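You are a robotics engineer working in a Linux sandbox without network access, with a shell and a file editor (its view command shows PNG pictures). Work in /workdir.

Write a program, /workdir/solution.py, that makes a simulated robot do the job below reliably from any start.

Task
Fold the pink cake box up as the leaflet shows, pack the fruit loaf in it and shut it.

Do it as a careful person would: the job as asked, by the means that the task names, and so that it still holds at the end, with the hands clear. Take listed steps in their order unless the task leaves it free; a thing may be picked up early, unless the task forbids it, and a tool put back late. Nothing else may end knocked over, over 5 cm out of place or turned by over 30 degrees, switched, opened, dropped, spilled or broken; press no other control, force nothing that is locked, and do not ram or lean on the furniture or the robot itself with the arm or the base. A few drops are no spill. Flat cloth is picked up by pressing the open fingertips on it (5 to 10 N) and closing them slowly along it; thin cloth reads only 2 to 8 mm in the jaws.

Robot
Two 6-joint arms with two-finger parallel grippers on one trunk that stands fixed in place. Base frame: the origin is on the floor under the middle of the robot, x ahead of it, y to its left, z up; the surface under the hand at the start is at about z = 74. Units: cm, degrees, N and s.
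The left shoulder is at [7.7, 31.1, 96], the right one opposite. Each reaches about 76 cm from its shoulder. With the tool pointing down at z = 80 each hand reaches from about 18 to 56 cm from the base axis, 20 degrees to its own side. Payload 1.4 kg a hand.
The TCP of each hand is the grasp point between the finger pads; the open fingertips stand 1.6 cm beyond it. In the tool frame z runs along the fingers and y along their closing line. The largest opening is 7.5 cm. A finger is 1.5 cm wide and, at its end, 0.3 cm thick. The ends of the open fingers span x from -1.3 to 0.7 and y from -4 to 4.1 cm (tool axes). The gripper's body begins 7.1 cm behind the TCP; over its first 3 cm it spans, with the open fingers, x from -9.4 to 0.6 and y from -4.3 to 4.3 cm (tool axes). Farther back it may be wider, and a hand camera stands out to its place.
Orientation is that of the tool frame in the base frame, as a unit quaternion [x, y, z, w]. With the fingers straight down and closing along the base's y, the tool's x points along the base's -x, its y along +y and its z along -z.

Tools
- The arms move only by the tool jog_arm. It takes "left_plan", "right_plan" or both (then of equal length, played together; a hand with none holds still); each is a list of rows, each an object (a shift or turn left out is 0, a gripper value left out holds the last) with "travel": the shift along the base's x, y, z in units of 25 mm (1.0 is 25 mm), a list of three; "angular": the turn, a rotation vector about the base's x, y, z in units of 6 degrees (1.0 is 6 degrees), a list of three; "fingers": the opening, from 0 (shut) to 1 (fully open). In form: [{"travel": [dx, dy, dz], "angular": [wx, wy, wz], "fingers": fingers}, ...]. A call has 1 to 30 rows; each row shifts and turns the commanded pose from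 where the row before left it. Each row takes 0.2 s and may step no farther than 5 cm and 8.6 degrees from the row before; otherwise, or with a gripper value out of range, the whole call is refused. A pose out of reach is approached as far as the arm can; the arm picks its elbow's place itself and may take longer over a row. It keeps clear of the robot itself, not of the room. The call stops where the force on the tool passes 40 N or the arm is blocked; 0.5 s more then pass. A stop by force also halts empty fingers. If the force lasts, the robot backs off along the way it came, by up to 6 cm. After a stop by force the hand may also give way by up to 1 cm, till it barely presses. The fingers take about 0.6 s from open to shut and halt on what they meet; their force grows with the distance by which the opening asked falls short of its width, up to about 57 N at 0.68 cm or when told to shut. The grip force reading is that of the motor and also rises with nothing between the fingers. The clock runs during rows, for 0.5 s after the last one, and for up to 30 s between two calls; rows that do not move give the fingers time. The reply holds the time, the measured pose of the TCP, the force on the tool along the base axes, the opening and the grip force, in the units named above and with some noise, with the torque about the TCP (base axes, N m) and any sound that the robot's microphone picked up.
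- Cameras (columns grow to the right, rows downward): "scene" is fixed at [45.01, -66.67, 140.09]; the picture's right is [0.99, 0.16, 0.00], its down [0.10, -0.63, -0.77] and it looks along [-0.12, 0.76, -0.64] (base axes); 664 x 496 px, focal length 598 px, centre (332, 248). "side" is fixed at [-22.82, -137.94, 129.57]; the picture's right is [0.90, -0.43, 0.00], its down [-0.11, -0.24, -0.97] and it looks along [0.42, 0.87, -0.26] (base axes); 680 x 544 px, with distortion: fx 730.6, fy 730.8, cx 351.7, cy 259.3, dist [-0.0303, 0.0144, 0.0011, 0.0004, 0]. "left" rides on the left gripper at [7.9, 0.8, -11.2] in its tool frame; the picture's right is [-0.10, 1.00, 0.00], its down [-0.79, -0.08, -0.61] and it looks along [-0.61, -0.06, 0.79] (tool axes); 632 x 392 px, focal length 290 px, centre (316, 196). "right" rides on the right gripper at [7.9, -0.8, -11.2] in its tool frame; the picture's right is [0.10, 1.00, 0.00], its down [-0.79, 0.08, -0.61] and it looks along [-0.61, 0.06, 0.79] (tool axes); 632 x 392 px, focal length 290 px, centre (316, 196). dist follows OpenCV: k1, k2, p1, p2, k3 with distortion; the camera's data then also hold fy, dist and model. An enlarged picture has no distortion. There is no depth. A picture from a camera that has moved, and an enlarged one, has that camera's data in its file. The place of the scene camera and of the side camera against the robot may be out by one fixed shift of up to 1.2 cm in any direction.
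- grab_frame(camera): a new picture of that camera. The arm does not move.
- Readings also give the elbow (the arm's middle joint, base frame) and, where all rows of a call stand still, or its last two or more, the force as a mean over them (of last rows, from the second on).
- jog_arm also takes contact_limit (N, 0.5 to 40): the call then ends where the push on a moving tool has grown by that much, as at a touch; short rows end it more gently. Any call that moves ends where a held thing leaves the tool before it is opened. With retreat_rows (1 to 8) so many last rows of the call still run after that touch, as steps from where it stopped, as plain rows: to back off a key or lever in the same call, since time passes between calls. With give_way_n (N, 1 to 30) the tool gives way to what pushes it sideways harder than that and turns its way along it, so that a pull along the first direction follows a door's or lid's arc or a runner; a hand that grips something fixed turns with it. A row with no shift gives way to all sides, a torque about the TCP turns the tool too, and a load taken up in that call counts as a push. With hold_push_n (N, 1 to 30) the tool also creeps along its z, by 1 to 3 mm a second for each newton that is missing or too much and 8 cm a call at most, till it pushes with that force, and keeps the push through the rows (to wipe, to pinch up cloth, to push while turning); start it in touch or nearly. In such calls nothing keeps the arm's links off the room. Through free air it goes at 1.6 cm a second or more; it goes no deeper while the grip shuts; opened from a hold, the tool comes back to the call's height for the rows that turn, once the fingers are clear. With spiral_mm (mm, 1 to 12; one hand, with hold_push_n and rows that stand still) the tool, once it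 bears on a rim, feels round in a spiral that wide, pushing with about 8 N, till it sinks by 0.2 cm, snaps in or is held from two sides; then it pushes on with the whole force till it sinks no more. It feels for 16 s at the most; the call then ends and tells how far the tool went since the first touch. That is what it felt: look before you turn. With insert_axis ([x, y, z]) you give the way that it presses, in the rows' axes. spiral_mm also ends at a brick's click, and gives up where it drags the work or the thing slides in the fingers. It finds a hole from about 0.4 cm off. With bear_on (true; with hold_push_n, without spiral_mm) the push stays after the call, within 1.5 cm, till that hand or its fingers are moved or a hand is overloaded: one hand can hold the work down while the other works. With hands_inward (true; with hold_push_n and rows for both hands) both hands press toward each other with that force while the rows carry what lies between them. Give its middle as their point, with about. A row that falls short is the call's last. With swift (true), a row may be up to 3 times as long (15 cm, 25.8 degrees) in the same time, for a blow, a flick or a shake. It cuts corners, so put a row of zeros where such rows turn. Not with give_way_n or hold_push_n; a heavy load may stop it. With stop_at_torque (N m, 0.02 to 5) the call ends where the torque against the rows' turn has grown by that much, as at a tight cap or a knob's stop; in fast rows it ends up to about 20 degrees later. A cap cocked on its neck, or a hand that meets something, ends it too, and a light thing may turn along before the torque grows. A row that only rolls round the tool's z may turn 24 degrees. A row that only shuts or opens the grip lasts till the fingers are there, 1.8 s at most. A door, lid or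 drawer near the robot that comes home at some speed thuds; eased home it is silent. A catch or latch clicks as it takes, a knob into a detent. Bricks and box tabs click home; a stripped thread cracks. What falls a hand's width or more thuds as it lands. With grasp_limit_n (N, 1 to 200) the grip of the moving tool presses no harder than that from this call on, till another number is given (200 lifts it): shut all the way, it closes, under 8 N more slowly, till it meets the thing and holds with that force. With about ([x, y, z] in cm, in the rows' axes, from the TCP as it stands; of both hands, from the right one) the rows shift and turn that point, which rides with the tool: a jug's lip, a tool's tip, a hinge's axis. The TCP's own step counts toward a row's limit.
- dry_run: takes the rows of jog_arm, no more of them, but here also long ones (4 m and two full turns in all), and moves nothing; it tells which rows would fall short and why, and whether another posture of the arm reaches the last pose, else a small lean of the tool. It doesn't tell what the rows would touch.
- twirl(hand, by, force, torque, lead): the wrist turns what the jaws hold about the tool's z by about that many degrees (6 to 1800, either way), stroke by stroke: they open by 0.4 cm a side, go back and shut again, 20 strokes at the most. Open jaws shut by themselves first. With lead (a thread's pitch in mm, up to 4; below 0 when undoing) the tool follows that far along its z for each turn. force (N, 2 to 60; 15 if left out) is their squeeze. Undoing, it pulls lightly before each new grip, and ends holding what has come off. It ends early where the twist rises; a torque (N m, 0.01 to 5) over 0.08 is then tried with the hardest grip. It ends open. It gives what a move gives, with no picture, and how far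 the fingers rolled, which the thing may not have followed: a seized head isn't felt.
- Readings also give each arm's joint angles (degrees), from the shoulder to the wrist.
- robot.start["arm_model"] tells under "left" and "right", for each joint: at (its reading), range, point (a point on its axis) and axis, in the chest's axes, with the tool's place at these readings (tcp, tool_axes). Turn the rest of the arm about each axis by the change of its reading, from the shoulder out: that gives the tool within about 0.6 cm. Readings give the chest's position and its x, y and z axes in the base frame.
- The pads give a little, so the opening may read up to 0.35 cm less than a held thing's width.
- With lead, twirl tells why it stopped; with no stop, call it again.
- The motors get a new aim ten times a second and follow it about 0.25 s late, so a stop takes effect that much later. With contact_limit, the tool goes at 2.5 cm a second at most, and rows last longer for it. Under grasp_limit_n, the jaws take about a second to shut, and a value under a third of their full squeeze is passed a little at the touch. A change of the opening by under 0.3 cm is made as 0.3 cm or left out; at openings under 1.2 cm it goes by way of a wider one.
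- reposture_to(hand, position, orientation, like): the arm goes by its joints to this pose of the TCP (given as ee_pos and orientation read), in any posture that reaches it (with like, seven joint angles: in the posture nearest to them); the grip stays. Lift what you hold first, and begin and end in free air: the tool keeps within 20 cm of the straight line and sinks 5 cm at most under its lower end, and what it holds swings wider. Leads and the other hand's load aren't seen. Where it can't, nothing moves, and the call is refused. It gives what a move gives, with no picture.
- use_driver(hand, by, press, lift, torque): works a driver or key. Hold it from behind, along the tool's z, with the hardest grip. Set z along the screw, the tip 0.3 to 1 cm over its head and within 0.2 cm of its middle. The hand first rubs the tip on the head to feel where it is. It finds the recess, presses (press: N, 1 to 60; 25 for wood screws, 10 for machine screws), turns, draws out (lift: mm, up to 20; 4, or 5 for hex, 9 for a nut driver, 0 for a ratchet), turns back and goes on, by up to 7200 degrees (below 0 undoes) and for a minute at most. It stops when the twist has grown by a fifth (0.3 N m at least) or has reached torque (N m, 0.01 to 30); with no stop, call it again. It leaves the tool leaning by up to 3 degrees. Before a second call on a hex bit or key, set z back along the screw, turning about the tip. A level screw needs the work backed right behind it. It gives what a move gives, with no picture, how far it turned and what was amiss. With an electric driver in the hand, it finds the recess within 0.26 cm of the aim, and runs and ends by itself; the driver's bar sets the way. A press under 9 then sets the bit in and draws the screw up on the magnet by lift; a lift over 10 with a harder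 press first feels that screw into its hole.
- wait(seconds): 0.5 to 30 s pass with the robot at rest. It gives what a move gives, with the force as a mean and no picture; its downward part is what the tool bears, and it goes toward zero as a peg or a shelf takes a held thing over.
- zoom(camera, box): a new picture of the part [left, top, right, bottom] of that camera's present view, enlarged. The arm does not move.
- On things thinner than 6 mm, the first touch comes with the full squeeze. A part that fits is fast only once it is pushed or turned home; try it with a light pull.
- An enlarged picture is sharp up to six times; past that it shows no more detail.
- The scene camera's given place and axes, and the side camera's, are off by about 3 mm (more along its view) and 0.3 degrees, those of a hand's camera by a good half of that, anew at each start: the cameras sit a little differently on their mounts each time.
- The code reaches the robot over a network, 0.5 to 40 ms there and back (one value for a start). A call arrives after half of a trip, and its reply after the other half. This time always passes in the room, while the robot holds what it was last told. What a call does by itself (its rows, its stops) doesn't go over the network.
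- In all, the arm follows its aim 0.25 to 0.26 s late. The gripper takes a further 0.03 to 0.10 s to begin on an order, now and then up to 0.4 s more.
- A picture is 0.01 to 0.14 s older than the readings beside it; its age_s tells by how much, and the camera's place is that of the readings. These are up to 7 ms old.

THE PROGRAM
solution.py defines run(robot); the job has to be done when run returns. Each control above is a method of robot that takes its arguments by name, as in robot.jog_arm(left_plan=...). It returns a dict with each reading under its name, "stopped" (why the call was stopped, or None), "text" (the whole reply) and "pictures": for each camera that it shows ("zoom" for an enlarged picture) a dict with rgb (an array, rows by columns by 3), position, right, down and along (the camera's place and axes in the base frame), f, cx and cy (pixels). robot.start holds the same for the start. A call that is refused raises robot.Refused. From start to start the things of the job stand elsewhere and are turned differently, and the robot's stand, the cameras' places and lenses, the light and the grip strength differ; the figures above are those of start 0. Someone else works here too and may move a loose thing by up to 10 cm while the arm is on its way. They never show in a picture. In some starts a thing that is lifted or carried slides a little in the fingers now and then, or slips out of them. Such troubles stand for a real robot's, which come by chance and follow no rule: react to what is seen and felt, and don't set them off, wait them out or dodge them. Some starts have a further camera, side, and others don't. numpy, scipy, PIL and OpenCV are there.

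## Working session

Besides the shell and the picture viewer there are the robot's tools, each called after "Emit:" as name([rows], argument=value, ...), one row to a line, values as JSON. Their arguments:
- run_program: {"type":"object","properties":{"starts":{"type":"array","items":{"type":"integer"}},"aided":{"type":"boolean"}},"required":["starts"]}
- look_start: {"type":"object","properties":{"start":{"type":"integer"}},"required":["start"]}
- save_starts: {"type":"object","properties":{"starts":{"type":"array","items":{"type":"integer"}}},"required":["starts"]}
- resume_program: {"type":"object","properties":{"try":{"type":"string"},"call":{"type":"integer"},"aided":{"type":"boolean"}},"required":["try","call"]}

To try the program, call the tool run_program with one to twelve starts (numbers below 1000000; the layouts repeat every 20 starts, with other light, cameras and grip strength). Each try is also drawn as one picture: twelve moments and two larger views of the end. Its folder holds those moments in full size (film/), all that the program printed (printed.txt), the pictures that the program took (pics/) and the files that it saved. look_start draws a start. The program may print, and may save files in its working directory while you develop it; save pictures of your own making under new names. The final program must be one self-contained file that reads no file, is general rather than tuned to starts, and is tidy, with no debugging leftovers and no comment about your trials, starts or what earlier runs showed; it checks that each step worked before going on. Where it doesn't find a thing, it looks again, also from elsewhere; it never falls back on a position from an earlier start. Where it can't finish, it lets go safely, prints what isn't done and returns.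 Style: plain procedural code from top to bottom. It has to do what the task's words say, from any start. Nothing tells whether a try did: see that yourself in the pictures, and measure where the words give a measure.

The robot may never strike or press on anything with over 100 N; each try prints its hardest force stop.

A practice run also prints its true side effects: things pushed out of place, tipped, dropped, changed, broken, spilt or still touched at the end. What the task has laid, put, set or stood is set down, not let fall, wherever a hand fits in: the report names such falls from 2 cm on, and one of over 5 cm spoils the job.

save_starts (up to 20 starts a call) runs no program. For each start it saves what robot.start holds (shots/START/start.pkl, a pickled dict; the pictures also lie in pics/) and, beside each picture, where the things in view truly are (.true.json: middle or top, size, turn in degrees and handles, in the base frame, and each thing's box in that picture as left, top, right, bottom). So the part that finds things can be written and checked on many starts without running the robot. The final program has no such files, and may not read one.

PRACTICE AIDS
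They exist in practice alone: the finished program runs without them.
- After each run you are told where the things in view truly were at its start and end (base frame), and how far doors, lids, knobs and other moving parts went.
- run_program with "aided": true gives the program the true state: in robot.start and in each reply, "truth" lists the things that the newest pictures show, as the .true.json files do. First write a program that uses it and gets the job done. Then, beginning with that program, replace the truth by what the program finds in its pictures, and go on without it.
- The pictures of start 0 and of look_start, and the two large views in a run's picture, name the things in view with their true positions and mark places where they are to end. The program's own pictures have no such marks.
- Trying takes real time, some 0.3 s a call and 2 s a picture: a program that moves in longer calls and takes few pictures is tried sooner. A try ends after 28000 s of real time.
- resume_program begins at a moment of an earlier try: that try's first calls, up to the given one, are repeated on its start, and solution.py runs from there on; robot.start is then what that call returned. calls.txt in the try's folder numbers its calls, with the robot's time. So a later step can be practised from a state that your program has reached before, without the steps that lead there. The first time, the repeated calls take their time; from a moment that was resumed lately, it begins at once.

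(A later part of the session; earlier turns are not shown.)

Emit:
run_program(starts=[162,163,164,165,166,167,168,169,170,171,172,173])

```text
start 162: the program ran to its end; ended at 738 s after 462 calls; force stops 0; side effects: none; picture: runs/133_start162/film.png
truly, at the start (base frame, cm): pink cake box middle [42.2, 16.2, 74.1], turned -52.0 degrees; fruit loaf middle [34.4, -3.3, 75.5], turned -133.0 degrees; pink cake box inside top [42.4, 16.3, 74.3], turned -52.0 degrees; pink cake box left side middle [35.9, 24.3, 74.1], turned to -0.0 degrees (shut 90.0, open 0.0); pink cake box left back ear middle [42.0, 29.1, 74.1], turned to 0.0 degrees (shut 90.0, open 0.0); pink cake box left front ear middle [29.8, 19.5, 74.1], turned to -0.0 degrees (shut 90.0, open 0.0); pink cake box inner wall middle [31.4, 7.7, 74.1], turned to -0.0 degrees (shut 90.0, open 0.0); pink cake box left lid wing middle [48.8, 32.7, 74.1], turned to 0.0 degrees (shut 90.0, open 0.0); pink cake box wall top middle [33.7, 9.5, 74.1], turned to -0.0 degrees (shut 90.0, open 0.0); pink cake box back wall middle [48.4, 21.0, 74.1], turned to -0.0 degrees (shut 90.0, open 0.0); pink cake box right front ear middle [42.5, 3.3, 74.1], turned to -0.0 degrees (shut 90.0, open 0.0); pink cake box front wall middle [36.1, 11.4, 74.1], turned to -0.0 degrees (shut 90.0, open 0.0); pink cake box lid middle [54.1, 25.5, 74.1], turned to -0.0 degrees (shut 90.0, open 0.0); pink cake box lid flap middle [59.5, 29.7, 74.1], turned to -0.0 degrees (shut 90.0, open 0.0); pink cake box right side middle [48.6, 8.1, 74.1], turned to -0.0 degrees (shut 90.0, open 0.0); pink cake box right back ear middle [54.7, 12.9, 74.1], turned to 0.0 degrees (shut 90.0, open 0.0)
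truly, at the end (base frame, cm): pink cake box middle [32.1, -2.7, 74.1], turned -3.0 degrees; fruit loaf middle [31.8, -2.6, 75.8], turned 177.0 degrees; pink cake box wall top middle [31.8, -7.6, 79.4], turned to 92.3 degrees (shut 90.0, open 0.0); pink cake box front wall middle [31.8, -7.9, 76.8], turned to 89.5 degrees (shut 90.0, open 0.0); pink cake box inner wall middle [31.8, -7.2, 76.8], turned to 86.9 degrees (shut 90.0, open 0.0); pink cake box left side middle [24.4, -2.3, 76.8], turned to 89.9 degrees (shut 90.0, open 0.0); pink cake box lid middle [32.1, -2.0, 79.4], turned to 93.4 degrees (shut 90.0, open 0.0); pink cake box left lid wing middle [25.0, -1.8, 77.6], turned to 90.7 degrees (shut 90.0, open 0.0); pink cake box right side middle [39.7, -3.1, 76.8], turned to 90.0 degrees (shut 90.0, open 0.0); pink cake box right lid wing middle [39.3, -2.6, 77.6], turned to 91.1 degrees (shut 90.0, open 0.0); pink cake box left back ear middle [27.6, 2.4, 76.8], turned to 89.7 degrees (shut 90.0, open 0.0); pink cake box back wall middle [32.4, 2.5, 76.8], turned to 87.7 degrees (shut 90.0, open 0.0); pink cake box right back ear middle [37.1, 1.8, 76.8], turned to 89.8 degrees (shut 90.0, open 0.0)
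truly, parts that move: pink cake box left side turns from 90 (shut) to 0 (open) degrees: -0 at the start, -0 to 144.7 on the way, 89.9 at the end; pink cake box left back ear turns from 90 (shut) to 0 (open) degrees: 0 at the start, -23.4 to 156.7 on the way, 89.7 at the end; pink cake box left front ear turns from 90 (shut) to 0 (open) degrees: -0 at the start, -23.4 to 148.9 on the way, 89.6 at the end; pink cake box inner wall turns from 90 (shut) to 0 (open) degrees: -0 at the start, -0 to 106.7 on the way, 86.9 at the end; pink cake box left lid wing turns from 90 (shut) to 0 (open) degrees: 0 at the start, 0 to 155.8 on the way, 90.7 at the end; pink cake box wall top turns from 90 (shut) to 0 (open) degrees: -0 at the start, -0 to 97.6 on the way, 92.3 at the end; pink cake box back wall turns from 90 (shut) to 0 (open) degrees: -0 at the start, -0.4 to 90.6 on the way, 87.7 at the end; pink cake box right front ear turns from 90 (shut) to 0 (open) degrees: -0 at the start, -27.9 to 149.7 on the way, 89.6 at the end
The box is folded, packed and shut.

start 163: the program ran to its end; ended at 713 s after 452 calls; force stops 0; side effects: none; picture: runs/133_start163/film.png
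truly, at the start (base frame, cm): pink cake box middle [32.2, 19.6, 74.1], turned -97.0 degrees; fruit loaf middle [32.7, -8.4, 75.5], turned 124.0 degrees; pink cake box inside top [32.3, 19.6, 74.3], turned -97.0 degrees; pink cake box right side middle [31.0, 9.3, 74.1], turned to -0.0 degrees (shut 90.0, open 0.0); pink cake box right front ear middle [23.3, 10.2, 74.1], turned to -0.0 degrees (shut 90.0, open 0.0); pink cake box left side middle [33.3, 29.8, 74.1], turned to -0.0 degrees (shut 90.0, open 0.0); pink cake box right back ear middle [38.7, 8.5, 74.1], turned to 0.0 degrees (shut 90.0, open 0.0); pink cake box left front ear middle [25.6, 30.7, 74.1], turned to -0.0 degrees (shut 90.0, open 0.0); pink cake box left back ear middle [41.0, 28.9, 74.1], turned to 0.0 degrees (shut 90.0, open 0.0); pink cake box front wall middle [24.4, 20.5, 74.1], turned to -0.0 degrees (shut 90.0, open 0.0); pink cake box back wall middle [39.9, 18.7, 74.1], turned to -0.0 degrees (shut 90.0, open 0.0); pink cake box wall top middle [21.4, 20.8, 74.1], turned to -0.0 degrees (shut 90.0, open 0.0); pink cake box inner wall middle [18.5, 21.2, 74.1], turned to -0.0 degrees (shut 90.0, open 0.0); pink cake box left lid wing middle [48.4, 26.8, 74.1], turned to 0.0 degrees (shut 90.0, open 0.0); pink cake box right lid wing middle [46.4, 8.9, 74.1], turned to 0.0 degrees (shut 90.0, open 0.0); pink cake box lid middle [47.2, 17.9, 74.1], turned to -0.0 degrees (shut 90.0, open 0.0)
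truly, at the end (base frame, cm): pink cake box middle [32.9, -2.1, 74.1], turned -4.0 degrees; fruit loaf middle [32.6, -2.2, 75.8], turned -3.0 degrees; pink cake box front wall middle [32.6, -7.2, 76.8], turned to 89.5 degrees (shut 90.0, open 0.0); pink cake box wall top middle [32.6, -6.9, 79.5], turned to 85.9 degrees (shut 90.0, open 0.0); pink cake box inner wall middle [32.7, -6.5, 76.9], turned to 93.3 degrees (shut 90.0, open 0.0); pink cake box lid flap middle [32.7, -6.1, 77.1], turned to 86.4 degrees (shut 90.0, open 0.0); pink cake box left side middle [25.3, -1.6, 76.8], turned to 89.7 degrees (shut 90.0, open 0.0); pink cake box lid middle [33.0, -1.4, 79.4], turned to 93.4 degrees (shut 90.0, open 0.0); pink cake box left lid wing middle [25.8, -1.1, 77.6], turned to 89.2 degrees (shut 90.0, open 0.0); pink cake box right side middle [40.6, -2.6, 76.8], turned to 89.7 degrees (shut 90.0, open 0.0); pink cake box right lid wing middle [40.1, -2.0, 77.6], turned to 92.0 degrees (shut 90.0, open 0.0); pink cake box left back ear middle [28.5, 3.1, 76.8], turned to 89.5 degrees (shut 90.0, open 0.0); pink cake box back wall middle [33.3, 3.2, 76.8], turned to 87.7 degrees (shut 90.0, open 0.0); pink cake box right back ear middle [38.0, 2.5, 76.8], turned to 89.5 degrees (shut 90.0, open 0.0)
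truly, parts that move: pink cake box right side turns from 90 (shut) to 0 (open) degrees: -0 at the start, -0 to 144 on the way, 89.7 at the end; pink cake box right front ear turns from 90 (shut) to 0 (open) degrees: -0 at the start, -21.6 to 149.3 on the way, 89.6 at the end; pink cake box left side turns from 90 (shut) to 0 (open) degrees: -0 at the start, -0 to 145.1 on the way, 89.7 at the end; pink cake box right back ear turns from 90 (shut) to 0 (open) degrees: 0 at the start, -21.5 to 149.9 on the way, 89.5 at the end; pink cake box left front ear turns from 90 (shut) to 0 (open) degrees: -0 at the start, -24.7 to 146.7 on the way, 89.6 at the end; pink cake box left back ear turns from 90 (shut) to 0 (open) degrees: 0 at the start, -24.6 to 150.6 on the way, 89.5 at the end; pink cake box front wall turns from 90 (shut) to 0 (open) degrees: -0 at the start, -1.1 to 90.9 on the way, 89.5 at the end; pink cake box back wall turns from 90 (shut) to 0 (open) degrees: -0 at the start, -0.2 to 90.5 on the way, 87.7 at the end
The box is folded, packed and shut.

start 164: the program ran to its end; ended at 811 s after 516 calls; force stops 0; side effects: none; picture: runs/133_start164/film.png
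truly, at the start (base frame, cm): pink cake box middle [46.2, 22.1, 74.1], turned 177.0 degrees; fruit loaf middle [47.2, -13.1, 75.5], turned -115.0 degrees; pink cake box inside top [46.2, 21.9, 74.3], turned 177.0 degrees; pink cake box right lid wing middle [36.3, 7.3, 74.1], turned to 0.0 degrees (shut 90.0, open 0.0); pink cake box right side middle [35.9, 22.7, 74.1], turned to -0.0 degrees (shut 90.0, open 0.0); pink cake box right back ear middle [35.5, 14.9, 74.1], turned to 0.0 degrees (shut 90.0, open 0.0); pink cake box right front ear middle [36.4, 30.4, 74.1], turned to -0.0 degrees (shut 90.0, open 0.0); pink cake box lid flap middle [44.9, 0.1, 74.1], turned to -0.0 degrees (shut 90.0, open 0.0); pink cake box back wall middle [45.7, 14.3, 74.1], turned to -0.0 degrees (shut 90.0, open 0.0); pink cake box lid middle [45.3, 7.0, 74.1], turned to -0.0 degrees (shut 90.0, open 0.0); pink cake box front wall middle [46.7, 29.9, 74.1], turned to -0.0 degrees (shut 90.0, open 0.0); pink cake box wall top middle [46.9, 32.9, 74.1], turned to -0.0 degrees (shut 90.0, open 0.0); pink cake box inner wall middle [47.0, 35.8, 74.1], turned to 0.0 degrees (shut 90.0, open 0.0); pink cake box left side middle [56.5, 21.5, 74.1], turned to -0.0 degrees (shut 90.0, open 0.0); pink cake box left back ear middle [56.0, 13.7, 74.1], turned to 0.0 degrees (shut 90.0, open 0.0); pink cake box left front ear middle [57.0, 29.2, 74.1], turned to -0.0 degrees (shut 90.0, open 0.0)
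truly, at the end (base frame, cm): pink cake box middle [33.1, -1.7, 74.1], turned -4.0 degrees; fruit loaf middle [33.4, -1.6, 75.8], turned 177.0 degrees; pink cake box front wall middle [32.7, -6.8, 76.8], turned to 89.5 degrees (shut 90.0, open 0.0); pink cake box wall top middle [32.8, -6.5, 79.5], turned to 87.6 degrees (shut 90.0, open 0.0); pink cake box inner wall middle [32.8, -6.1, 76.9], turned to 91.6 degrees (shut 90.0, open 0.0); pink cake box lid flap middle [32.8, -5.7, 77.1], turned to 86.4 degrees (shut 90.0, open 0.0); pink cake box left side middle [25.4, -1.2, 76.8], turned to 89.9 degrees (shut 90.0, open 0.0); pink cake box lid middle [33.1, -1.0, 79.4], turned to 93.4 degrees (shut 90.0, open 0.0); pink cake box left lid wing middle [25.9, -0.7, 77.6], turned to 89.8 degrees (shut 90.0, open 0.0); pink cake box right side middle [40.7, -2.2, 76.8], turned to 89.9 degrees (shut 90.0, open 0.0); pink cake box right lid wing middle [40.2, -1.6, 77.6], turned to 91.7 degrees (shut 90.0, open 0.0); pink cake box left back ear middle [28.7, 3.4, 76.8], turned to 90.1 degrees (shut 90.0, open 0.0); pink cake box back wall middle [33.4, 3.6, 76.8], turned to 87.7 degrees (shut 90.0, open 0.0)
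truly, parts that move: pink cake box right lid wing turns from 90 (shut) to 0 (open) degrees: 0 at the start, 0 to 157.4 on the way, 91.7 at the end; pink cake box right side turns from 90 (shut) to 0 (open) degrees: -0 at the start, -0 to 146.9 on the way, 89.9 at the end; pink cake box right back ear turns from 90 (shut) to 0 (open) degrees: 0 at the start, -27.9 to 156.8 on the way, 90.2 at the end; pink cake box right front ear turns from 90 (shut) to 0 (open) degrees: -0 at the start, -27.9 to 148.5 on the way, 89.6 at the end; pink cake box lid flap turns from 90 (shut) to 0 (open) degrees: -0 at the start, -18.1 to 112.3 on the way, 86.4 at the end; pink cake box back wall turns from 90 (shut) to 0 (open) degrees: -0 at the start, -0.7 to 90.6 on the way, 87.7 at the end; pink cake box lid turns from 90 (shut) to 0 (open) degrees: -0 at the start, -1 to 94 on the way, 93.4 at the end; pink cake box front wall turns from 90 (shut) to 0 (open) degrees: -0 at the start, -1.5 to 90.6 on the way, 89.5 at the end
The box is folded, packed and shut.

start 165: the program ran to its end; ended at 726 s after 471 calls; force stops 0; side effects: none; picture: runs/133_start165/film.png
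truly, at the start (base frame, cm): pink cake box middle [46.1, 16.9, 74.1], turned -83.0 degrees; fruit loaf middle [52.4, -9.3, 75.5], turned -76.0 degrees; pink cake box inside top [46.2, 16.9, 74.3], turned -83.0 degrees; pink cake box left front ear middle [37.2, 26.2, 74.1], turned to -0.0 degrees (shut 90.0, open 0.0); pink cake box inner wall middle [32.4, 15.3, 74.1], turned to 0.0 degrees (shut 90.0, open 0.0); pink cake box wall top middle [35.3, 15.6, 74.1], turned to -0.0 degrees (shut 90.0, open 0.0); pink cake box front wall middle [38.3, 16.0, 74.1], turned to -0.0 degrees (shut 90.0, open 0.0); pink cake box left side middle [44.9, 27.1, 74.1], turned to -0.0 degrees (shut 90.0, open 0.0); pink cake box right front ear middle [39.6, 5.8, 74.1], turned to -0.0 degrees (shut 90.0, open 0.0); pink cake box left back ear middle [52.6, 28.0, 74.1], turned to 0.0 degrees (shut 90.0, open 0.0); pink cake box back wall middle [53.9, 17.8, 74.1], turned to -0.0 degrees (shut 90.0, open 0.0); pink cake box right side middle [47.3, 6.7, 74.1], turned to -0.0 degrees (shut 90.0, open 0.0); pink cake box right back ear middle [55.0, 7.6, 74.1], turned to 0.0 degrees (shut 90.0, open 0.0); pink cake box left lid wing middle [60.3, 27.6, 74.1], turned to 0.0 degrees (shut 90.0, open 0.0); pink cake box lid middle [61.1, 18.7, 74.1], turned to -0.0 degrees (shut 90.0, open 0.0); pink cake box right lid wing middle [62.4, 9.8, 74.1], turned to 0.0 degrees (shut 90.0, open 0.0)
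truly, at the end (base frame, cm): pink cake box middle [32.9, -1.6, 74.1], turned -3.0 degrees; fruit loaf middle [32.5, -1.4, 75.8], turned 177.0 degrees; pink cake box inside top [32.9, -1.4, 74.3], turned -3.0 degrees; pink cake box wall top middle [32.6, -6.4, 79.5], turned to 89.0 degrees (shut 90.0, open 0.0); pink cake box front wall middle [32.6, -6.8, 76.8], turned to 89.5 degrees (shut 90.0, open 0.0); pink cake box inner wall middle [32.6, -6.1, 76.8], turned to 90.3 degrees (shut 90.0, open 0.0); pink cake box lid flap middle [32.7, -5.6, 77.1], turned to 86.7 degrees (shut 90.0, open 0.0); pink cake box left side middle [25.2, -1.2, 76.8], turned to 89.7 degrees (shut 90.0, open 0.0); pink cake box left lid wing middle [25.7, -0.7, 77.6], turned to 90.7 degrees (shut 90.0, open 0.0); pink cake box lid middle [32.9, -0.9, 79.4], turned to 93.1 degrees (shut 90.0, open 0.0); pink cake box right side middle [40.5, -2.0, 76.8], turned to 89.7 degrees (shut 90.0, open 0.0); pink cake box right lid wing middle [40.0, -1.5, 77.6], turned to 92.3 degrees (shut 90.0, open 0.0); pink cake box left back ear middle [28.4, 3.5, 76.8], turned to 89.8 degrees (shut 90.0, open 0.0); pink cake box back wall middle [33.2, 3.7, 76.8], turned to 87.7 degrees (shut 90.0, open 0.0); pink cake box right back ear middle [37.9, 3.0, 76.8], turned to 89.6 degrees (shut 90.0, open 0.0)
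truly, parts that move: pink cake box left front ear turns from 90 (shut) to 0 (open) degrees: -0 at the start, -27.4 to 148.2 on the way, 89.6 at the end; pink cake box inner wall turns from 90 (shut) to 0 (open) degrees: 0 at the start, 0 to 105.5 on the way, 90.3 at the end; pink cake box wall top turns from 90 (shut) to 0 (open) degrees: -0 at the start, -0 to 97.3 on the way, 89 at the end; pink cake box front wall turns from 90 (shut) to 0 (open) degrees: -0 at the start, -0 to 90.6 on the way, 89.5 at the end; pink cake box left side turns from 90 (shut) to 0 (open) degrees: -0 at the start, -0 to 146.1 on the way, 89.7 at the end; pink cake box right front ear turns from 90 (shut) to 0 (open) degrees: -0 at the start, -23 to 149.3 on the way, 89.6 at the end; pink cake box left back ear turns from 90 (shut) to 0 (open) degrees: 0 at the start, -27.3 to 160 on the way, 89.8 at the end; pink cake box back wall turns from 90 (shut) to 0 (open) degrees: -0 at the start, -0.5 to 90.6 on the way, 87.7 at the end
The box is folded, packed and shut.

start 166: the program ran to its end; ended at 770 s after 520 calls; force stops 0; side effects: none; picture: runs/133_start166/film.png
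truly, at the start (base frame, cm): pink cake box middle [38.0, 15.2, 74.1], turned -89.0 degrees; fruit loaf middle [38.8, -6.2, 75.5], turned -116.0 degrees; pink cake box inside top [38.2, 15.2, 74.3], turned -89.0 degrees; pink cake box left front ear middle [30.0, 25.3, 74.1], turned to -0.0 degrees (shut 90.0, open 0.0); pink cake box left side middle [37.7, 25.5, 74.1], turned to -0.0 degrees (shut 90.0, open 0.0); pink cake box front wall middle [30.2, 15.0, 74.1], turned to -0.0 degrees (shut 90.0, open 0.0); pink cake box wall top middle [27.2, 14.9, 74.1], turned to -0.0 degrees (shut 90.0, open 0.0); pink cake box inner wall middle [24.2, 14.8, 74.1], turned to -0.0 degrees (shut 90.0, open 0.0); pink cake box left back ear middle [45.5, 25.7, 74.1], turned to 0.0 degrees (shut 90.0, open 0.0); pink cake box back wall middle [45.8, 15.4, 74.1], turned to -0.0 degrees (shut 90.0, open 0.0); pink cake box right front ear middle [30.5, 4.7, 74.1], turned to -0.0 degrees (shut 90.0, open 0.0); pink cake box right side middle [38.2, 4.9, 74.1], turned to -0.0 degrees (shut 90.0, open 0.0); pink cake box left lid wing middle [53.1, 24.6, 74.1], turned to 0.0 degrees (shut 90.0, open 0.0); pink cake box lid middle [53.1, 15.6, 74.1], turned to -0.0 degrees (shut 90.0, open 0.0); pink cake box right back ear middle [46.0, 5.1, 74.1], turned to 0.0 degrees (shut 90.0, open 0.0); pink cake box right lid wing middle [53.6, 6.6, 74.1], turned to 0.0 degrees (shut 90.0, open 0.0)
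truly, at the end (base frame, cm): pink cake box middle [33.8, -1.4, 74.1], turned -4.0 degrees; fruit loaf middle [33.5, -1.4, 75.8], turned 176.0 degrees; pink cake box inside top [33.8, -1.3, 74.3], turned -4.0 degrees; pink cake box front wall middle [33.5, -6.6, 76.8], turned to 89.5 degrees (shut 90.0, open 0.0); pink cake box wall top middle [33.5, -6.3, 79.5], turned to 90.1 degrees (shut 90.0, open 0.0); pink cake box inner wall middle [33.5, -5.9, 76.8], turned to 89.1 degrees (shut 90.0, open 0.0); pink cake box lid flap middle [33.5, -5.4, 77.1], turned to 86.4 degrees (shut 90.0, open 0.0); pink cake box left side middle [26.2, -0.9, 76.8], turned to 89.7 degrees (shut 90.0, open 0.0); pink cake box lid middle [33.9, -0.7, 79.4], turned to 93.3 degrees (shut 90.0, open 0.0); pink cake box left lid wing middle [26.7, -0.5, 77.6], turned to 90.9 degrees (shut 90.0, open 0.0); pink cake box left back ear middle [29.4, 3.7, 76.8], turned to 89.7 degrees (shut 90.0, open 0.0); pink cake box right side middle [41.5, -1.9, 76.8], turned to 89.7 degrees (shut 90.0, open 0.0); pink cake box right lid wing middle [41.0, -1.4, 77.6], turned to 92.2 degrees (shut 90.0, open 0.0); pink cake box back wall middle [34.2, 3.8, 76.8], turned to 87.7 degrees (shut 90.0, open 0.0)
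truly, parts that move: pink cake box left front ear turns from 90 (shut) to 0 (open) degrees: -0 at the start, -21.4 to 145.2 on the way, 89.6 at the end; pink cake box left side turns from 90 (shut) to 0 (open) degrees: -0 at the start, -0 to 143.9 on the way, 89.7 at the end; pink cake box front wall turns from 90 (shut) to 0 (open) degrees: -0 at the start, -0.5 to 91.2 on the way, 89.5 at the end; pink cake box wall top turns from 90 (shut) to 0 (open) degrees: -0 at the start, -0 to 98.4 on the way, 90.1 at the end; pink cake box inner wall turns from 90 (shut) to 0 (open) degrees: -0 at the start, -0 to 108.4 on the way, 89.1 at the end; pink cake box left back ear turns from 90 (shut) to 0 (open) degrees: 0 at the start, -21.3 to 158.7 on the way, 89.7 at the end; pink cake box back wall turns from 90 (shut) to 0 (open) degrees: -0 at the start, -0.3 to 90.5 on the way, 87.7 at the end; pink cake box right front ear turns from 90 (shut) to 0 (open) degrees: -0 at the start, -21.9 to 149.6 on the way, 89.6 at the end
The box is folded, packed and shut.

start 167: the program ran to its end; ended at 725 s after 480 calls; force stops 1, the hardest at 40 N; side effects: none; picture: runs/133_start167/film.png
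truly, at the start (base frame, cm): pink cake box middle [41.9, 6.2, 74.1], turned -88.0 degrees; fruit loaf middle [43.1, -11.9, 75.5], turned 178.0 degrees; pink cake box inside top [42.0, 6.2, 74.3], turned -88.0 degrees; pink cake box wall top middle [31.1, 5.7, 74.1], turned to -0.0 degrees (shut 90.0, open 0.0); pink cake box front wall middle [34.0, 5.8, 74.1], turned to -0.0 degrees (shut 90.0, open 0.0); pink cake box left front ear middle [33.7, 16.1, 74.1], turned to -0.0 degrees (shut 90.0, open 0.0); pink cake box inner wall middle [28.1, 5.6, 74.1], turned to 0.0 degrees (shut 90.0, open 0.0); pink cake box left side middle [41.4, 16.5, 74.1], turned to -0.0 degrees (shut 90.0, open 0.0); pink cake box right front ear middle [34.6, -4.5, 74.1], turned to -0.0 degrees (shut 90.0, open 0.0); pink cake box right side middle [42.3, -4.1, 74.1], turned to -0.0 degrees (shut 90.0, open 0.0); pink cake box back wall middle [49.7, 6.5, 74.1], turned to -0.0 degrees (shut 90.0, open 0.0); pink cake box left back ear middle [49.2, 16.8, 74.1], turned to 0.0 degrees (shut 90.0, open 0.0); pink cake box right back ear middle [50.1, -3.8, 74.1], turned to 0.0 degrees (shut 90.0, open 0.0); pink cake box lid middle [57.0, 6.8, 74.1], turned to -0.0 degrees (shut 90.0, open 0.0); pink cake box left lid wing middle [56.8, 15.8, 74.1], turned to 0.0 degrees (shut 90.0, open 0.0); pink cake box right lid wing middle [57.6, -2.2, 74.1], turned to 0.0 degrees (shut 90.0, open 0.0)
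truly, at the end (base frame, cm): pink cake box middle [32.2, -3.0, 74.1], turned -4.0 degrees; fruit loaf middle [31.9, -2.8, 75.8], turned 176.0 degrees; pink cake box inside top [32.2, -2.8, 74.3], turned -4.0 degrees; pink cake box wall top middle [31.8, -7.8, 79.5], turned to 90.0 degrees (shut 90.0, open 0.0); pink cake box front wall middle [31.8, -8.1, 76.8], turned to 89.5 degrees (shut 90.0, open 0.0); pink cake box inner wall middle [31.8, -7.4, 76.8], turned to 89.2 degrees (shut 90.0, open 0.0); pink cake box lid flap middle [31.9, -7.0, 77.1], turned to 86.4 degrees (shut 90.0, open 0.0); pink cake box left side middle [24.5, -2.4, 76.8], turned to 89.7 degrees (shut 90.0, open 0.0); pink cake box lid middle [32.2, -2.3, 79.4], turned to 93.3 degrees (shut 90.0, open 0.0); pink cake box left lid wing middle [25.1, -2.0, 77.6], turned to 91.9 degrees (shut 90.0, open 0.0); pink cake box right side middle [39.8, -3.5, 76.8], turned to 89.8 degrees (shut 90.0, open 0.0); pink cake box right lid wing middle [39.3, -3.0, 77.6], turned to 92.5 degrees (shut 90.0, open 0.0); pink cake box left back ear middle [27.8, 2.2, 76.8], turned to 89.7 degrees (shut 90.0, open 0.0); pink cake box back wall middle [32.5, 2.3, 76.8], turned to 87.7 degrees (shut 90.0, open 0.0); pink cake box right back ear middle [37.2, 1.5, 76.8], turned to 89.5 degrees (shut 90.0, open 0.0)
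truly, parts that move: pink cake box wall top turns from 90 (shut) to 0 (open) degrees: -0 at the start, -0 to 97.5 on the way, 90 at the end; pink cake box front wall turns from 90 (shut) to 0 (open) degrees: -0 at the start, -1.2 to 90.6 on the way, 89.5 at the end; pink cake box left front ear turns from 90 (shut) to 0 (open) degrees: -0 at the start, -24.3 to 149.2 on the way, 89.6 at the end; pink cake box inner wall turns from 90 (shut) to 0 (open) degrees: 0 at the start, 0 to 109.8 on the way, 89.2 at the end; pink cake box left side turns from 90 (shut) to 0 (open) degrees: -0 at the start, -0 to 145 on the way, 89.7 at the end; pink cake box right front ear turns from 90 (shut) to 0 (open) degrees: -0 at the start, -26.2 to 145.9 on the way, 89.6 at the end; pink cake box right side turns from 90 (shut) to 0 (open) degrees: -0 at the start, -0 to 145.7 on the way, 89.8 at the end; pink cake box back wall turns from 90 (shut) to 0 (open) degrees: -0 at the start, -0.3 to 90.5 on the way, 87.7 at the end
The box is folded, packed and shut.

start 168: the program ran to its end; ended at 763 s after 486 calls; force stops 0; side effects: none; picture: runs/133_start168/film.png
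truly, at the start (base frame, cm): pink cake box middle [31.9, 8.3, 74.1], turned -175.0 degrees; fruit loaf middle [30.1, -27.4, 75.5], turned 171.0 degrees; pink cake box inside top [31.9, 8.1, 74.3], turned -175.0 degrees; pink cake box front wall middle [31.2, 16.1, 74.1], turned to -0.0 degrees (shut 90.0, open 0.0); pink cake box wall top middle [30.9, 19.0, 74.1], turned to -0.0 degrees (shut 90.0, open 0.0); pink cake box right front ear middle [20.9, 15.0, 74.1], turned to -0.0 degrees (shut 90.0, open 0.0); pink cake box inner wall middle [30.6, 22.0, 74.1], turned to 0.0 degrees (shut 90.0, open 0.0); pink cake box right side middle [21.6, 7.3, 74.1], turned to -0.0 degrees (shut 90.0, open 0.0); pink cake box lid flap middle [33.9, -13.6, 74.1], turned to -0.0 degrees (shut 90.0, open 0.0); pink cake box left front ear middle [41.4, 16.9, 74.1], turned to -0.0 degrees (shut 90.0, open 0.0); pink cake box back wall middle [32.6, 0.5, 74.1], turned to -0.0 degrees (shut 90.0, open 0.0); pink cake box lid middle [33.3, -6.8, 74.1], turned to -0.0 degrees (shut 90.0, open 0.0); pink cake box left side middle [42.2, 9.2, 74.1], turned to -0.0 degrees (shut 90.0, open 0.0); pink cake box right lid wing middle [24.4, -7.9, 74.1], turned to 0.0 degrees (shut 90.0, open 0.0); pink cake box right back ear middle [22.4, -0.4, 74.1], turned to 0.0 degrees (shut 90.0, open 0.0); pink cake box left lid wing middle [42.3, -6.2, 74.1], turned to 0.0 degrees (shut 90.0, open 0.0)
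truly, at the end (base frame, cm): pink cake box middle [32.4, -0.9, 74.1], turned -4.0 degrees; fruit loaf middle [32.2, -1.3, 75.8], turned 177.0 degrees; pink cake box front wall middle [32.0, -6.1, 76.8], turned to 89.5 degrees (shut 90.0, open 0.0); pink cake box wall top middle [32.0, -5.8, 79.5], turned to 88.9 degrees (shut 90.0, open 0.0); pink cake box inner wall middle [32.0, -5.4, 76.8], turned to 90.4 degrees (shut 90.0, open 0.0); pink cake box lid flap middle [32.1, -5.0, 77.0], turned to 86.2 degrees (shut 90.0, open 0.0); pink cake box left side middle [24.7, -0.4, 76.8], turned to 89.7 degrees (shut 90.0, open 0.0); pink cake box lid middle [32.4, -0.2, 79.3], turned to 93.6 degrees (shut 90.0, open 0.0); pink cake box left lid wing middle [25.2, 0.1, 77.5], turned to 90.9 degrees (shut 90.0, open 0.0); pink cake box left back ear middle [28.0, 4.2, 76.8], turned to 89.5 degrees (shut 90.0, open 0.0); pink cake box right side middle [40.0, -1.5, 76.8], turned to 89.7 degrees (shut 90.0, open 0.0); pink cake box right lid wing middle [39.5, -1.0, 77.5], turned to 92.0 degrees (shut 90.0, open 0.0); pink cake box back wall middle [32.7, 4.3, 76.8], turned to 87.7 degrees (shut 90.0, open 0.0); pink cake box right back ear middle [37.4, 3.5, 76.8], turned to 89.5 degrees (shut 90.0, open 0.0)
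truly, parts that move: pink cake box front wall turns from 90 (shut) to 0 (open) degrees: -0 at the start, -0.1 to 90.8 on the way, 89.5 at the end; pink cake box wall top turns from 90 (shut) to 0 (open) degrees: -0 at the start, -0.1 to 98.5 on the way, 88.9 at the end; pink cake box right front ear turns from 90 (shut) to 0 (open) degrees: -0 at the start, -24 to 149.5 on the way, 89.6 at the end; pink cake box inner wall turns from 90 (shut) to 0 (open) degrees: 0 at the start, 0 to 104.2 on the way, 90.4 at the end; pink cake box right side turns from 90 (shut) to 0 (open) degrees: -0 at the start, -0 to 144.9 on the way, 89.7 at the end; pink cake box lid flap turns from 90 (shut) to 0 (open) degrees: -0 at the start, -17.1 to 112.6 on the way, 86.2 at the end; pink cake box left front ear turns from 90 (shut) to 0 (open) degrees: -0 at the start, -19.1 to 146.5 on the way, 89.6 at the end; pink cake box back wall turns from 90 (shut) to 0 (open) degrees: -0 at the start, -0.3 to 90.5 on the way, 87.7 at the end
The box is folded, packed and shut.

start 169: the program ran to its end; ended at 765 s after 486 calls; force stops 0; side effects: none; picture: runs/133_start169/film.png
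truly, at the start (base frame, cm): pink cake box middle [38.6, 9.2, 74.1], turned 171.0 degrees; fruit loaf middle [41.7, -29.3, 75.5], turned -64.0 degrees; pink cake box inside top [38.5, 9.1, 74.3], turned 171.0 degrees; pink cake box right side middle [28.4, 10.8, 74.1], turned to -0.0 degrees (shut 90.0, open 0.0); pink cake box lid flap middle [35.2, -12.5, 74.1], turned to -0.0 degrees (shut 90.0, open 0.0); pink cake box right back ear middle [27.2, 3.1, 74.1], turned to 0.0 degrees (shut 90.0, open 0.0); pink cake box right front ear middle [29.5, 18.5, 74.1], turned to -0.0 degrees (shut 90.0, open 0.0); pink cake box lid middle [36.3, -5.7, 74.1], turned to -0.0 degrees (shut 90.0, open 0.0); pink cake box right lid wing middle [27.3, -4.6, 74.1], turned to 0.0 degrees (shut 90.0, open 0.0); pink cake box back wall middle [37.4, 1.5, 74.1], turned to -0.0 degrees (shut 90.0, open 0.0); pink cake box front wall middle [39.7, 17.0, 74.1], turned to -0.0 degrees (shut 90.0, open 0.0); pink cake box wall top middle [40.2, 19.9, 74.1], turned to -0.0 degrees (shut 90.0, open 0.0); pink cake box inner wall middle [40.6, 22.8, 74.1], turned to 0.0 degrees (shut 90.0, open 0.0); pink cake box left lid wing middle [45.1, -7.3, 74.1], turned to 0.0 degrees (shut 90.0, open 0.0); pink cake box left side middle [48.8, 7.7, 74.1], turned to -0.0 degrees (shut 90.0, open 0.0); pink cake box left back ear middle [47.6, 0.0, 74.1], turned to 0.0 degrees (shut 90.0, open 0.0)
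truly, at the end (base frame, cm): pink cake box middle [33.8, -2.1, 74.1], turned -2.0 degrees; fruit loaf middle [33.2, -1.7, 75.8], turned -2.0 degrees; pink cake box inside top [33.8, -1.9, 74.3], turned -2.0 degrees; pink cake box front wall middle [33.6, -7.3, 76.8], turned to 89.5 degrees (shut 90.0, open 0.0); pink cake box wall top middle [33.6, -6.9, 79.5], turned to 88.4 degrees (shut 90.0, open 0.0); pink cake box inner wall middle [33.6, -6.6, 76.9], turned to 90.9 degrees (shut 90.0, open 0.0); pink cake box lid flap middle [33.6, -6.1, 77.1], turned to 86.7 degrees (shut 90.0, open 0.0); pink cake box left side middle [26.1, -1.8, 76.8], turned to 89.7 degrees (shut 90.0, open 0.0); pink cake box left lid wing middle [26.6, -1.3, 77.6], turned to 91.1 degrees (shut 90.0, open 0.0); pink cake box lid middle [33.8, -1.4, 79.4], turned to 93.0 degrees (shut 90.0, open 0.0); pink cake box right side middle [41.4, -2.4, 76.8], turned to 89.7 degrees (shut 90.0, open 0.0); pink cake box right lid wing middle [40.9, -1.9, 77.6], turned to 92.9 degrees (shut 90.0, open 0.0); pink cake box left back ear middle [29.2, 2.9, 76.8], turned to 89.5 degrees (shut 90.0, open 0.0); pink cake box back wall middle [34.0, 3.2, 76.8], turned to 87.6 degrees (shut 90.0, open 0.0)
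truly, parts that move: pink cake box right side turns from 90 (shut) to 0 (open) degrees: -0 at the start, -0 to 145.6 on the way, 89.7 at the end; pink cake box lid flap turns from 90 (shut) to 0 (open) degrees: -0 at the start, -18.4 to 119.7 on the way, 86.7 at the end; pink cake box right back ear turns from 90 (shut) to 0 (open) degrees: 0 at the start, -26.1 to 150 on the way, 89.5 at the end; pink cake box right front ear turns from 90 (shut) to 0 (open) degrees: -0 at the start, -26.1 to 149.7 on the way, 89.6 at the end; pink cake box lid turns from 90 (shut) to 0 (open) degrees: -0 at the start, -1.7 to 93.6 on the way, 93 at the end; pink cake box right lid wing turns from 90 (shut) to 0 (open) degrees: 0 at the start, 0 to 158 on the way, 92.9 at the end; pink cake box back wall turns from 90 (shut) to 0 (open) degrees: -0 at the start, -0.3 to 90.5 on the way, 87.6 at the end; pink cake box front wall turns from 90 (shut) to 0 (open) degrees: -0 at the start, -0.8 to 90.6 on the way, 89.5 at the end
The box is folded, packed and shut.

start 170: the program ran to its end; ended at 731 s after 465 calls; force stops 0; side effects: none; picture: runs/133_start170/film.png
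truly, at the start (base frame, cm): pink cake box middle [42.2, 12.0, 74.1], turned -116.0 degrees; fruit loaf middle [39.1, -9.3, 75.5], turned -171.0 degrees; pink cake box inside top [42.4, 12.0, 74.3], turned -116.0 degrees; pink cake box left front ear middle [39.7, 24.7, 74.1], turned to -0.0 degrees (shut 90.0, open 0.0); pink cake box wall top middle [32.5, 16.7, 74.1], turned to -0.0 degrees (shut 90.0, open 0.0); pink cake box inner wall middle [29.8, 18.0, 74.1], turned to 0.0 degrees (shut 90.0, open 0.0); pink cake box front wall middle [35.2, 15.4, 74.1], turned to -0.0 degrees (shut 90.0, open 0.0); pink cake box left side middle [46.7, 21.3, 74.1], turned to -0.0 degrees (shut 90.0, open 0.0); pink cake box right front ear middle [30.7, 6.1, 74.1], turned to -0.0 degrees (shut 90.0, open 0.0); pink cake box left back ear middle [53.7, 17.9, 74.1], turned to 0.0 degrees (shut 90.0, open 0.0); pink cake box back wall middle [49.3, 8.6, 74.1], turned to -0.0 degrees (shut 90.0, open 0.0); pink cake box right side middle [37.7, 2.8, 74.1], turned to -0.0 degrees (shut 90.0, open 0.0); pink cake box right back ear middle [44.7, -0.6, 74.1], turned to 0.0 degrees (shut 90.0, open 0.0); pink cake box left lid wing middle [60.0, 13.5, 74.1], turned to 0.0 degrees (shut 90.0, open 0.0); pink cake box lid middle [55.8, 5.5, 74.1], turned to -0.0 degrees (shut 90.0, open 0.0); pink cake box right lid wing middle [52.1, -2.7, 74.1], turned to 0.0 degrees (shut 90.0, open 0.0)
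truly, at the end (base frame, cm): pink cake box middle [33.4, -1.3, 74.1], turned -3.0 degrees; fruit loaf middle [33.3, -1.0, 75.8], turned 177.0 degrees; pink cake box inside top [33.4, -1.1, 74.3], turned -3.0 degrees; pink cake box front wall middle [33.1, -6.4, 76.8], turned to 89.5 degrees (shut 90.0, open 0.0); pink cake box wall top middle [33.1, -6.1, 79.5], turned to 87.3 degrees (shut 90.0, open 0.0); pink cake box inner wall middle [33.2, -5.7, 76.9], turned to 92.0 degrees (shut 90.0, open 0.0); pink cake box lid flap middle [33.2, -5.3, 77.0], turned to 86.1 degrees (shut 90.0, open 0.0); pink cake box left side middle [25.8, -0.8, 76.8], turned to 89.8 degrees (shut 90.0, open 0.0); pink cake box lid middle [33.4, -0.6, 79.3], turned to 93.7 degrees (shut 90.0, open 0.0); pink cake box left lid wing middle [26.2, -0.3, 77.5], turned to 89.0 degrees (shut 90.0, open 0.0); pink cake box right side middle [41.1, -1.7, 76.8], turned to 89.8 degrees (shut 90.0, open 0.0); pink cake box right lid wing middle [40.5, -1.1, 77.5], turned to 92.6 degrees (shut 90.0, open 0.0); pink cake box left back ear middle [28.9, 3.8, 76.8], turned to 89.8 degrees (shut 90.0, open 0.0); pink cake box back wall middle [33.7, 4.0, 76.8], turned to 87.7 degrees (shut 90.0, open 0.0); pink cake box right back ear middle [38.4, 3.3, 76.8], turned to 89.5 degrees (shut 90.0, open 0.0)
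truly, parts that move: pink cake box left front ear turns from 90 (shut) to 0 (open) degrees: -0 at the start, -27 to 140.3 on the way, 89.6 at the end; pink cake box wall top turns from 90 (shut) to 0 (open) degrees: -0 at the start, -0 to 97.6 on the way, 87.3 at the end; pink cake box inner wall turns from 90 (shut) to 0 (open) degrees: 0 at the start, 0 to 108.2 on the way, 92 at the end; pink cake box front wall turns from 90 (shut) to 0 (open) degrees: -0 at the start, -1.5 to 90.6 on the way, 89.5 at the end; pink cake box left side turns from 90 (shut) to 0 (open) degrees: -0 at the start, -0 to 145.9 on the way, 89.8 at the end; pink cake box right front ear turns from 90 (shut) to 0 (open) degrees: -0 at the start, -26.6 to 149.3 on the way, 89.6 at the end; pink cake box left back ear turns from 90 (shut) to 0 (open) degrees: 0 at the start, -26.9 to 159.4 on the way, 89.8 at the end; pink cake box back wall turns from 90 (shut) to 0 (open) degrees: -0 at the start, -0.8 to 90.6 on the way, 87.7 at the end
The box is folded, packed and shut.

start 171: the program ran to its end; ended at 776 s after 532 calls; force stops 0; side effects: none; picture: runs/133_start171/film.png
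truly, at the start (base frame, cm): pink cake box middle [35.8, 15.4, 74.1], turned -114.0 degrees; fruit loaf middle [37.1, -12.5, 75.5], turned -129.0 degrees; pink cake box inside top [36.0, 15.3, 74.3], turned -114.0 degrees; pink cake box front wall middle [28.7, 18.6, 74.1], turned to -0.0 degrees (shut 90.0, open 0.0); pink cake box left side middle [40.1, 24.8, 74.1], turned to -0.0 degrees (shut 90.0, open 0.0); pink cake box wall top middle [26.0, 19.8, 74.1], turned to -0.0 degrees (shut 90.0, open 0.0); pink cake box left front ear middle [33.0, 27.9, 74.1], turned to -0.0 degrees (shut 90.0, open 0.0); pink cake box inner wall middle [23.3, 21.0, 74.1], turned to -0.0 degrees (shut 90.0, open 0.0); pink cake box back wall middle [43.0, 12.1, 74.1], turned to -0.0 degrees (shut 90.0, open 0.0); pink cake box left back ear middle [47.1, 21.6, 74.1], turned to 0.0 degrees (shut 90.0, open 0.0); pink cake box right side middle [31.6, 6.0, 74.1], turned to -0.0 degrees (shut 90.0, open 0.0); pink cake box right front ear middle [24.5, 9.2, 74.1], turned to -0.0 degrees (shut 90.0, open 0.0); pink cake box right back ear middle [38.6, 2.8, 74.1], turned to 0.0 degrees (shut 90.0, open 0.0); pink cake box lid middle [49.6, 9.1, 74.1], turned to -0.0 degrees (shut 90.0, open 0.0); pink cake box left lid wing middle [53.5, 17.2, 74.1], turned to 0.0 degrees (shut 90.0, open 0.0); pink cake box right lid wing middle [46.1, 0.8, 74.1], turned to 0.0 degrees (shut 90.0, open 0.0)
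truly, at the end (base frame, cm): pink cake box middle [32.5, -2.2, 74.1], turned -4.0 degrees; pink cake box front wall middle [32.2, -7.4, 76.8], turned to 89.5 degrees (shut 90.0, open 0.0); pink cake box wall top middle [32.2, -7.1, 79.5], turned to 88.2 degrees (shut 90.0, open 0.0); pink cake box inner wall middle [32.2, -6.7, 76.9], turned to 91.0 degrees (shut 90.0, open 0.0); pink cake box lid flap middle [32.3, -6.2, 77.1], turned to 86.3 degrees (shut 90.0, open 0.0); pink cake box left side middle [24.9, -1.7, 76.8], turned to 89.7 degrees (shut 90.0, open 0.0); pink cake box lid middle [32.6, -1.5, 79.4], turned to 93.5 degrees (shut 90.0, open 0.0); pink cake box left lid wing middle [25.4, -1.2, 77.6], turned to 89.0 degrees (shut 90.0, open 0.0); pink cake box right side middle [40.2, -2.8, 76.8], turned to 89.7 degrees (shut 90.0, open 0.0); pink cake box right lid wing middle [39.7, -2.2, 77.6], turned to 91.4 degrees (shut 90.0, open 0.0); pink cake box left back ear middle [28.1, 2.9, 76.8], turned to 89.6 degrees (shut 90.0, open 0.0); pink cake box back wall middle [32.9, 3.0, 76.8], turned to 87.7 degrees (shut 90.0, open 0.0); pink cake box right back ear middle [37.6, 2.3, 76.8], turned to 89.5 degrees (shut 90.0, open 0.0)
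truly, parts that move: pink cake box front wall turns from 90 (shut) to 0 (open) degrees: -0 at the start, -2.2 to 90.7 on the way, 89.5 at the end; pink cake box left side turns from 90 (shut) to 0 (open) degrees: -0 at the start, -0 to 144.8 on the way, 89.7 at the end; pink cake box wall top turns from 90 (shut) to 0 (open) degrees: -0 at the start, -0 to 97.2 on the way, 88.2 at the end; pink cake box left front ear turns from 90 (shut) to 0 (open) degrees: -0 at the start, -23.7 to 145.1 on the way, 89.6 at the end; pink cake box inner wall turns from 90 (shut) to 0 (open) degrees: -0 at the start, -0 to 109.3 on the way, 91 at the end; pink cake box back wall turns from 90 (shut) to 0 (open) degrees: -0 at the start, -0.2 to 90.5 on the way, 87.7 at the end; pink cake box left back ear turns from 90 (shut) to 0 (open) degrees: 0 at the start, -23.7 to 156.6 on the way, 89.6 at the end; pink cake box right side turns from 90 (shut) to 0 (open) degrees: -0 at the start, -0 to 144 on the way, 89.7 at the end
The box is folded, packed and shut.

start 172: the program ran to its end; ended at 706 s after 442 calls; force stops 0; side effects: none; picture: runs/133_start172/film.png
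truly, at the start (base frame, cm): pink cake box middle [33.1, 9.8, 74.1], turned -123.0 degrees; fruit loaf middle [35.7, -21.8, 75.5], turned -139.0 degrees; pink cake box inside top [33.2, 9.7, 74.3], turned -123.0 degrees; pink cake box front wall middle [26.5, 14.0, 74.1], turned to -0.0 degrees (shut 90.0, open 0.0); pink cake box wall top middle [24.0, 15.6, 74.1], turned to -0.0 degrees (shut 90.0, open 0.0); pink cake box left front ear middle [32.2, 22.6, 74.1], turned to -0.0 degrees (shut 90.0, open 0.0); pink cake box left side middle [38.7, 18.4, 74.1], turned to -0.0 degrees (shut 90.0, open 0.0); pink cake box inner wall middle [21.5, 17.2, 74.1], turned to -0.0 degrees (shut 90.0, open 0.0); pink cake box back wall middle [39.7, 5.5, 74.1], turned to -0.0 degrees (shut 90.0, open 0.0); pink cake box right front ear middle [21.0, 5.3, 74.1], turned to -0.0 degrees (shut 90.0, open 0.0); pink cake box right side middle [27.5, 1.1, 74.1], turned to -0.0 degrees (shut 90.0, open 0.0); pink cake box left back ear middle [45.2, 14.2, 74.1], turned to 0.0 degrees (shut 90.0, open 0.0); pink cake box right back ear middle [34.0, -3.1, 74.1], turned to 0.0 degrees (shut 90.0, open 0.0); pink cake box lid middle [45.8, 1.6, 74.1], turned to -0.0 degrees (shut 90.0, open 0.0); pink cake box left lid wing middle [50.9, 9.0, 74.1], turned to 0.0 degrees (shut 90.0, open 0.0); pink cake box right lid wing middle [41.1, -6.1, 74.1], turned to 0.0 degrees (shut 90.0, open 0.0)
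truly, at the end (base frame, cm): pink cake box middle [32.9, -1.7, 74.1], turned -5.0 degrees; pink cake box front wall middle [32.4, -6.9, 76.8], turned to 89.5 degrees (shut 90.0, open 0.0); pink cake box wall top middle [32.5, -6.5, 79.5], turned to 82.5 degrees (shut 90.0, open 0.0); pink cake box inner wall middle [32.5, -6.2, 76.9], turned to 96.6 degrees (shut 90.0, open 0.0); pink cake box lid flap middle [32.6, -5.7, 77.1], turned to 86.4 degrees (shut 90.0, open 0.0); pink cake box lid middle [33.0, -1.0, 79.4], turned to 93.4 degrees (shut 90.0, open 0.0); pink cake box left side middle [25.3, -1.0, 76.8], turned to 89.9 degrees (shut 90.0, open 0.0); pink cake box left lid wing middle [25.8, -0.5, 77.6], turned to 90.8 degrees (shut 90.0, open 0.0); pink cake box left back ear middle [28.7, 3.6, 76.8], turned to 89.5 degrees (shut 90.0, open 0.0); pink cake box right side middle [40.6, -2.4, 76.8], turned to 89.7 degrees (shut 90.0, open 0.0); pink cake box right lid wing middle [40.1, -1.9, 77.6], turned to 91.4 degrees (shut 90.0, open 0.0); pink cake box back wall middle [33.4, 3.5, 76.8], turned to 87.7 degrees (shut 90.0, open 0.0)
truly, parts that move: pink cake box front wall turns from 90 (shut) to 0 (open) degrees: -0 at the start, -0.2 to 91.1 on the way, 89.5 at the end; pink cake box wall top turns from 90 (shut) to 0 (open) degrees: -0 at the start, -0 to 97.6 on the way, 82.5 at the end; pink cake box left front ear turns from 90 (shut) to 0 (open) degrees: -0 at the start, -25.2 to 147.6 on the way, 89.6 at the end; pink cake box left side turns from 90 (shut) to 0 (open) degrees: -0 at the start, -0 to 145.3 on the way, 89.9 at the end; pink cake box inner wall turns from 90 (shut) to 0 (open) degrees: -0 at the start, -0 to 107.7 on the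 way, 96.6 at the end; pink cake box back wall turns from 90 (shut) to 0 (open) degrees: -0 at the start, -1 to 90.5 on the way, 87.7 at the end; pink cake box right front ear turns from 90 (shut) to 0 (open) degrees: -0 at the start, -20.6 to 149.3 on the way, 89.6 at the end; pink cake box right side turns from 90 (shut) to 0 (open) degrees: -0 at the start, -0 to 143.6 on the way, 89.7 at the end
The box is folded, packed and shut.

start 173: the program ran to its end; ended at 756 s after 474 calls; force stops 0; side effects: none; picture: runs/133_start173/film.png
truly, at the start (base frame, cm): pink cake box middle [40.8, 23.2, 74.1], turned 28.0 degrees; fruit loaf middle [42.0, -4.2, 75.5], turned -97.0 degrees; pink cake box inside top [40.7, 23.4, 74.3], turned 28.0 degrees; pink cake box left back ear middle [28.1, 25.2, 74.1], turned to 0.0 degrees (shut 90.0, open 0.0); pink cake box left lid wing middle [25.6, 32.5, 74.1], turned to 0.0 degrees (shut 90.0, open 0.0); pink cake box back wall middle [37.1, 30.1, 74.1], turned to -0.0 degrees (shut 90.0, open 0.0); pink cake box lid middle [33.6, 36.5, 74.1], turned to -0.0 degrees (shut 90.0, open 0.0); pink cake box left side middle [31.8, 18.3, 74.1], turned to -0.0 degrees (shut 90.0, open 0.0); pink cake box lid flap middle [30.4, 42.5, 74.1], turned to -0.0 degrees (shut 90.0, open 0.0); pink cake box right lid wing middle [41.4, 41.0, 74.1], turned to 0.0 degrees (shut 90.0, open 0.0); pink cake box left front ear middle [35.5, 11.5, 74.1], turned to -0.0 degrees (shut 90.0, open 0.0); pink cake box right back ear middle [46.2, 35.0, 74.1], turned to 0.0 degrees (shut 90.0, open 0.0); pink cake box front wall middle [44.6, 16.4, 74.1], turned to -0.0 degrees (shut 90.0, open 0.0); pink cake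 box right side middle [49.9, 28.2, 74.1], turned to -0.0 degrees (shut 90.0, open 0.0); pink cake box wall top middle [46.0, 13.7, 74.1], turned to -0.0 degrees (shut 90.0, open 0.0); pink cake box inner wall middle [47.4, 11.1, 74.1], turned to 0.0 degrees (shut 90.0, open 0.0)
truly, at the end (base frame, cm): pink cake box middle [33.9, -2.2, 74.1], turned -4.0 degrees; fruit loaf middle [33.9, -2.2, 75.8], turned 176.0 degrees; pink cake box wall top middle [33.6, -7.0, 79.5], turned to 89.4 degrees (shut 90.0, open 0.0); pink cake box front wall middle [33.5, -7.3, 76.8], turned to 89.5 degrees (shut 90.0, open 0.0); pink cake box inner wall middle [33.6, -6.6, 76.8], turned to 89.8 degrees (shut 90.0, open 0.0); pink cake box lid flap middle [33.6, -6.2, 77.1], turned to 86.7 degrees (shut 90.0, open 0.0); pink cake box left side middle [26.3, -1.6, 76.8], turned to 90.3 degrees (shut 90.0, open 0.0); pink cake box lid middle [34.0, -1.5, 79.4], turned to 93.0 degrees (shut 90.0, open 0.0); pink cake box left lid wing middle [26.8, -1.2, 77.6], turned to 91.4 degrees (shut 90.0, open 0.0); pink cake box right side middle [41.5, -2.7, 76.8], turned to 89.8 degrees (shut 90.0, open 0.0); pink cake box right lid wing middle [41.1, -2.2, 77.6], turned to 91.5 degrees (shut 90.0, open 0.0); pink cake box left back ear middle [29.6, 3.0, 76.8], turned to 89.6 degrees (shut 90.0, open 0.0); pink cake box back wall middle [34.3, 3.1, 76.8], turned to 87.7 degrees (shut 90.0, open 0.0)
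truly, parts that move: pink cake box left back ear turns from 90 (shut) to 0 (open) degrees: 0 at the start, -27.9 to 158.4 on the way, 89.6 at the end; pink cake box left lid wing turns from 90 (shut) to 0 (open) degrees: 0 at the start, 0 to 154.8 on the way, 91.4 at the end; pink cake box back wall turns from 90 (shut) to 0 (open) degrees: -0 at the start, -0.7 to 90.5 on the way, 87.7 at the end; pink cake box lid turns from 90 (shut) to 0 (open) degrees: -0 at the start, -0.7 to 93.6 on the way, 93 at the end; pink cake box left side turns from 90 (shut) to 0 (open) degrees: -0 at the start, -0 to 146.8 on the way, 90.3 at the end; pink cake box lid flap turns from 90 (shut) to 0 (open) degrees: -0 at the start, -18.3 to 112.5 on the way, 86.7 at the end; pink cake box right lid wing turns from 90 (shut) to 0 (open) degrees: 0 at the start, 0 to 157.4 on the way, 91.5 at the end; pink cake box left front ear turns from 90 (shut) to 0 (open) degrees: -0 at the start, -27.9 to 148.4 on the way, 89.6 at the end
The box is folded, packed and shut.
```

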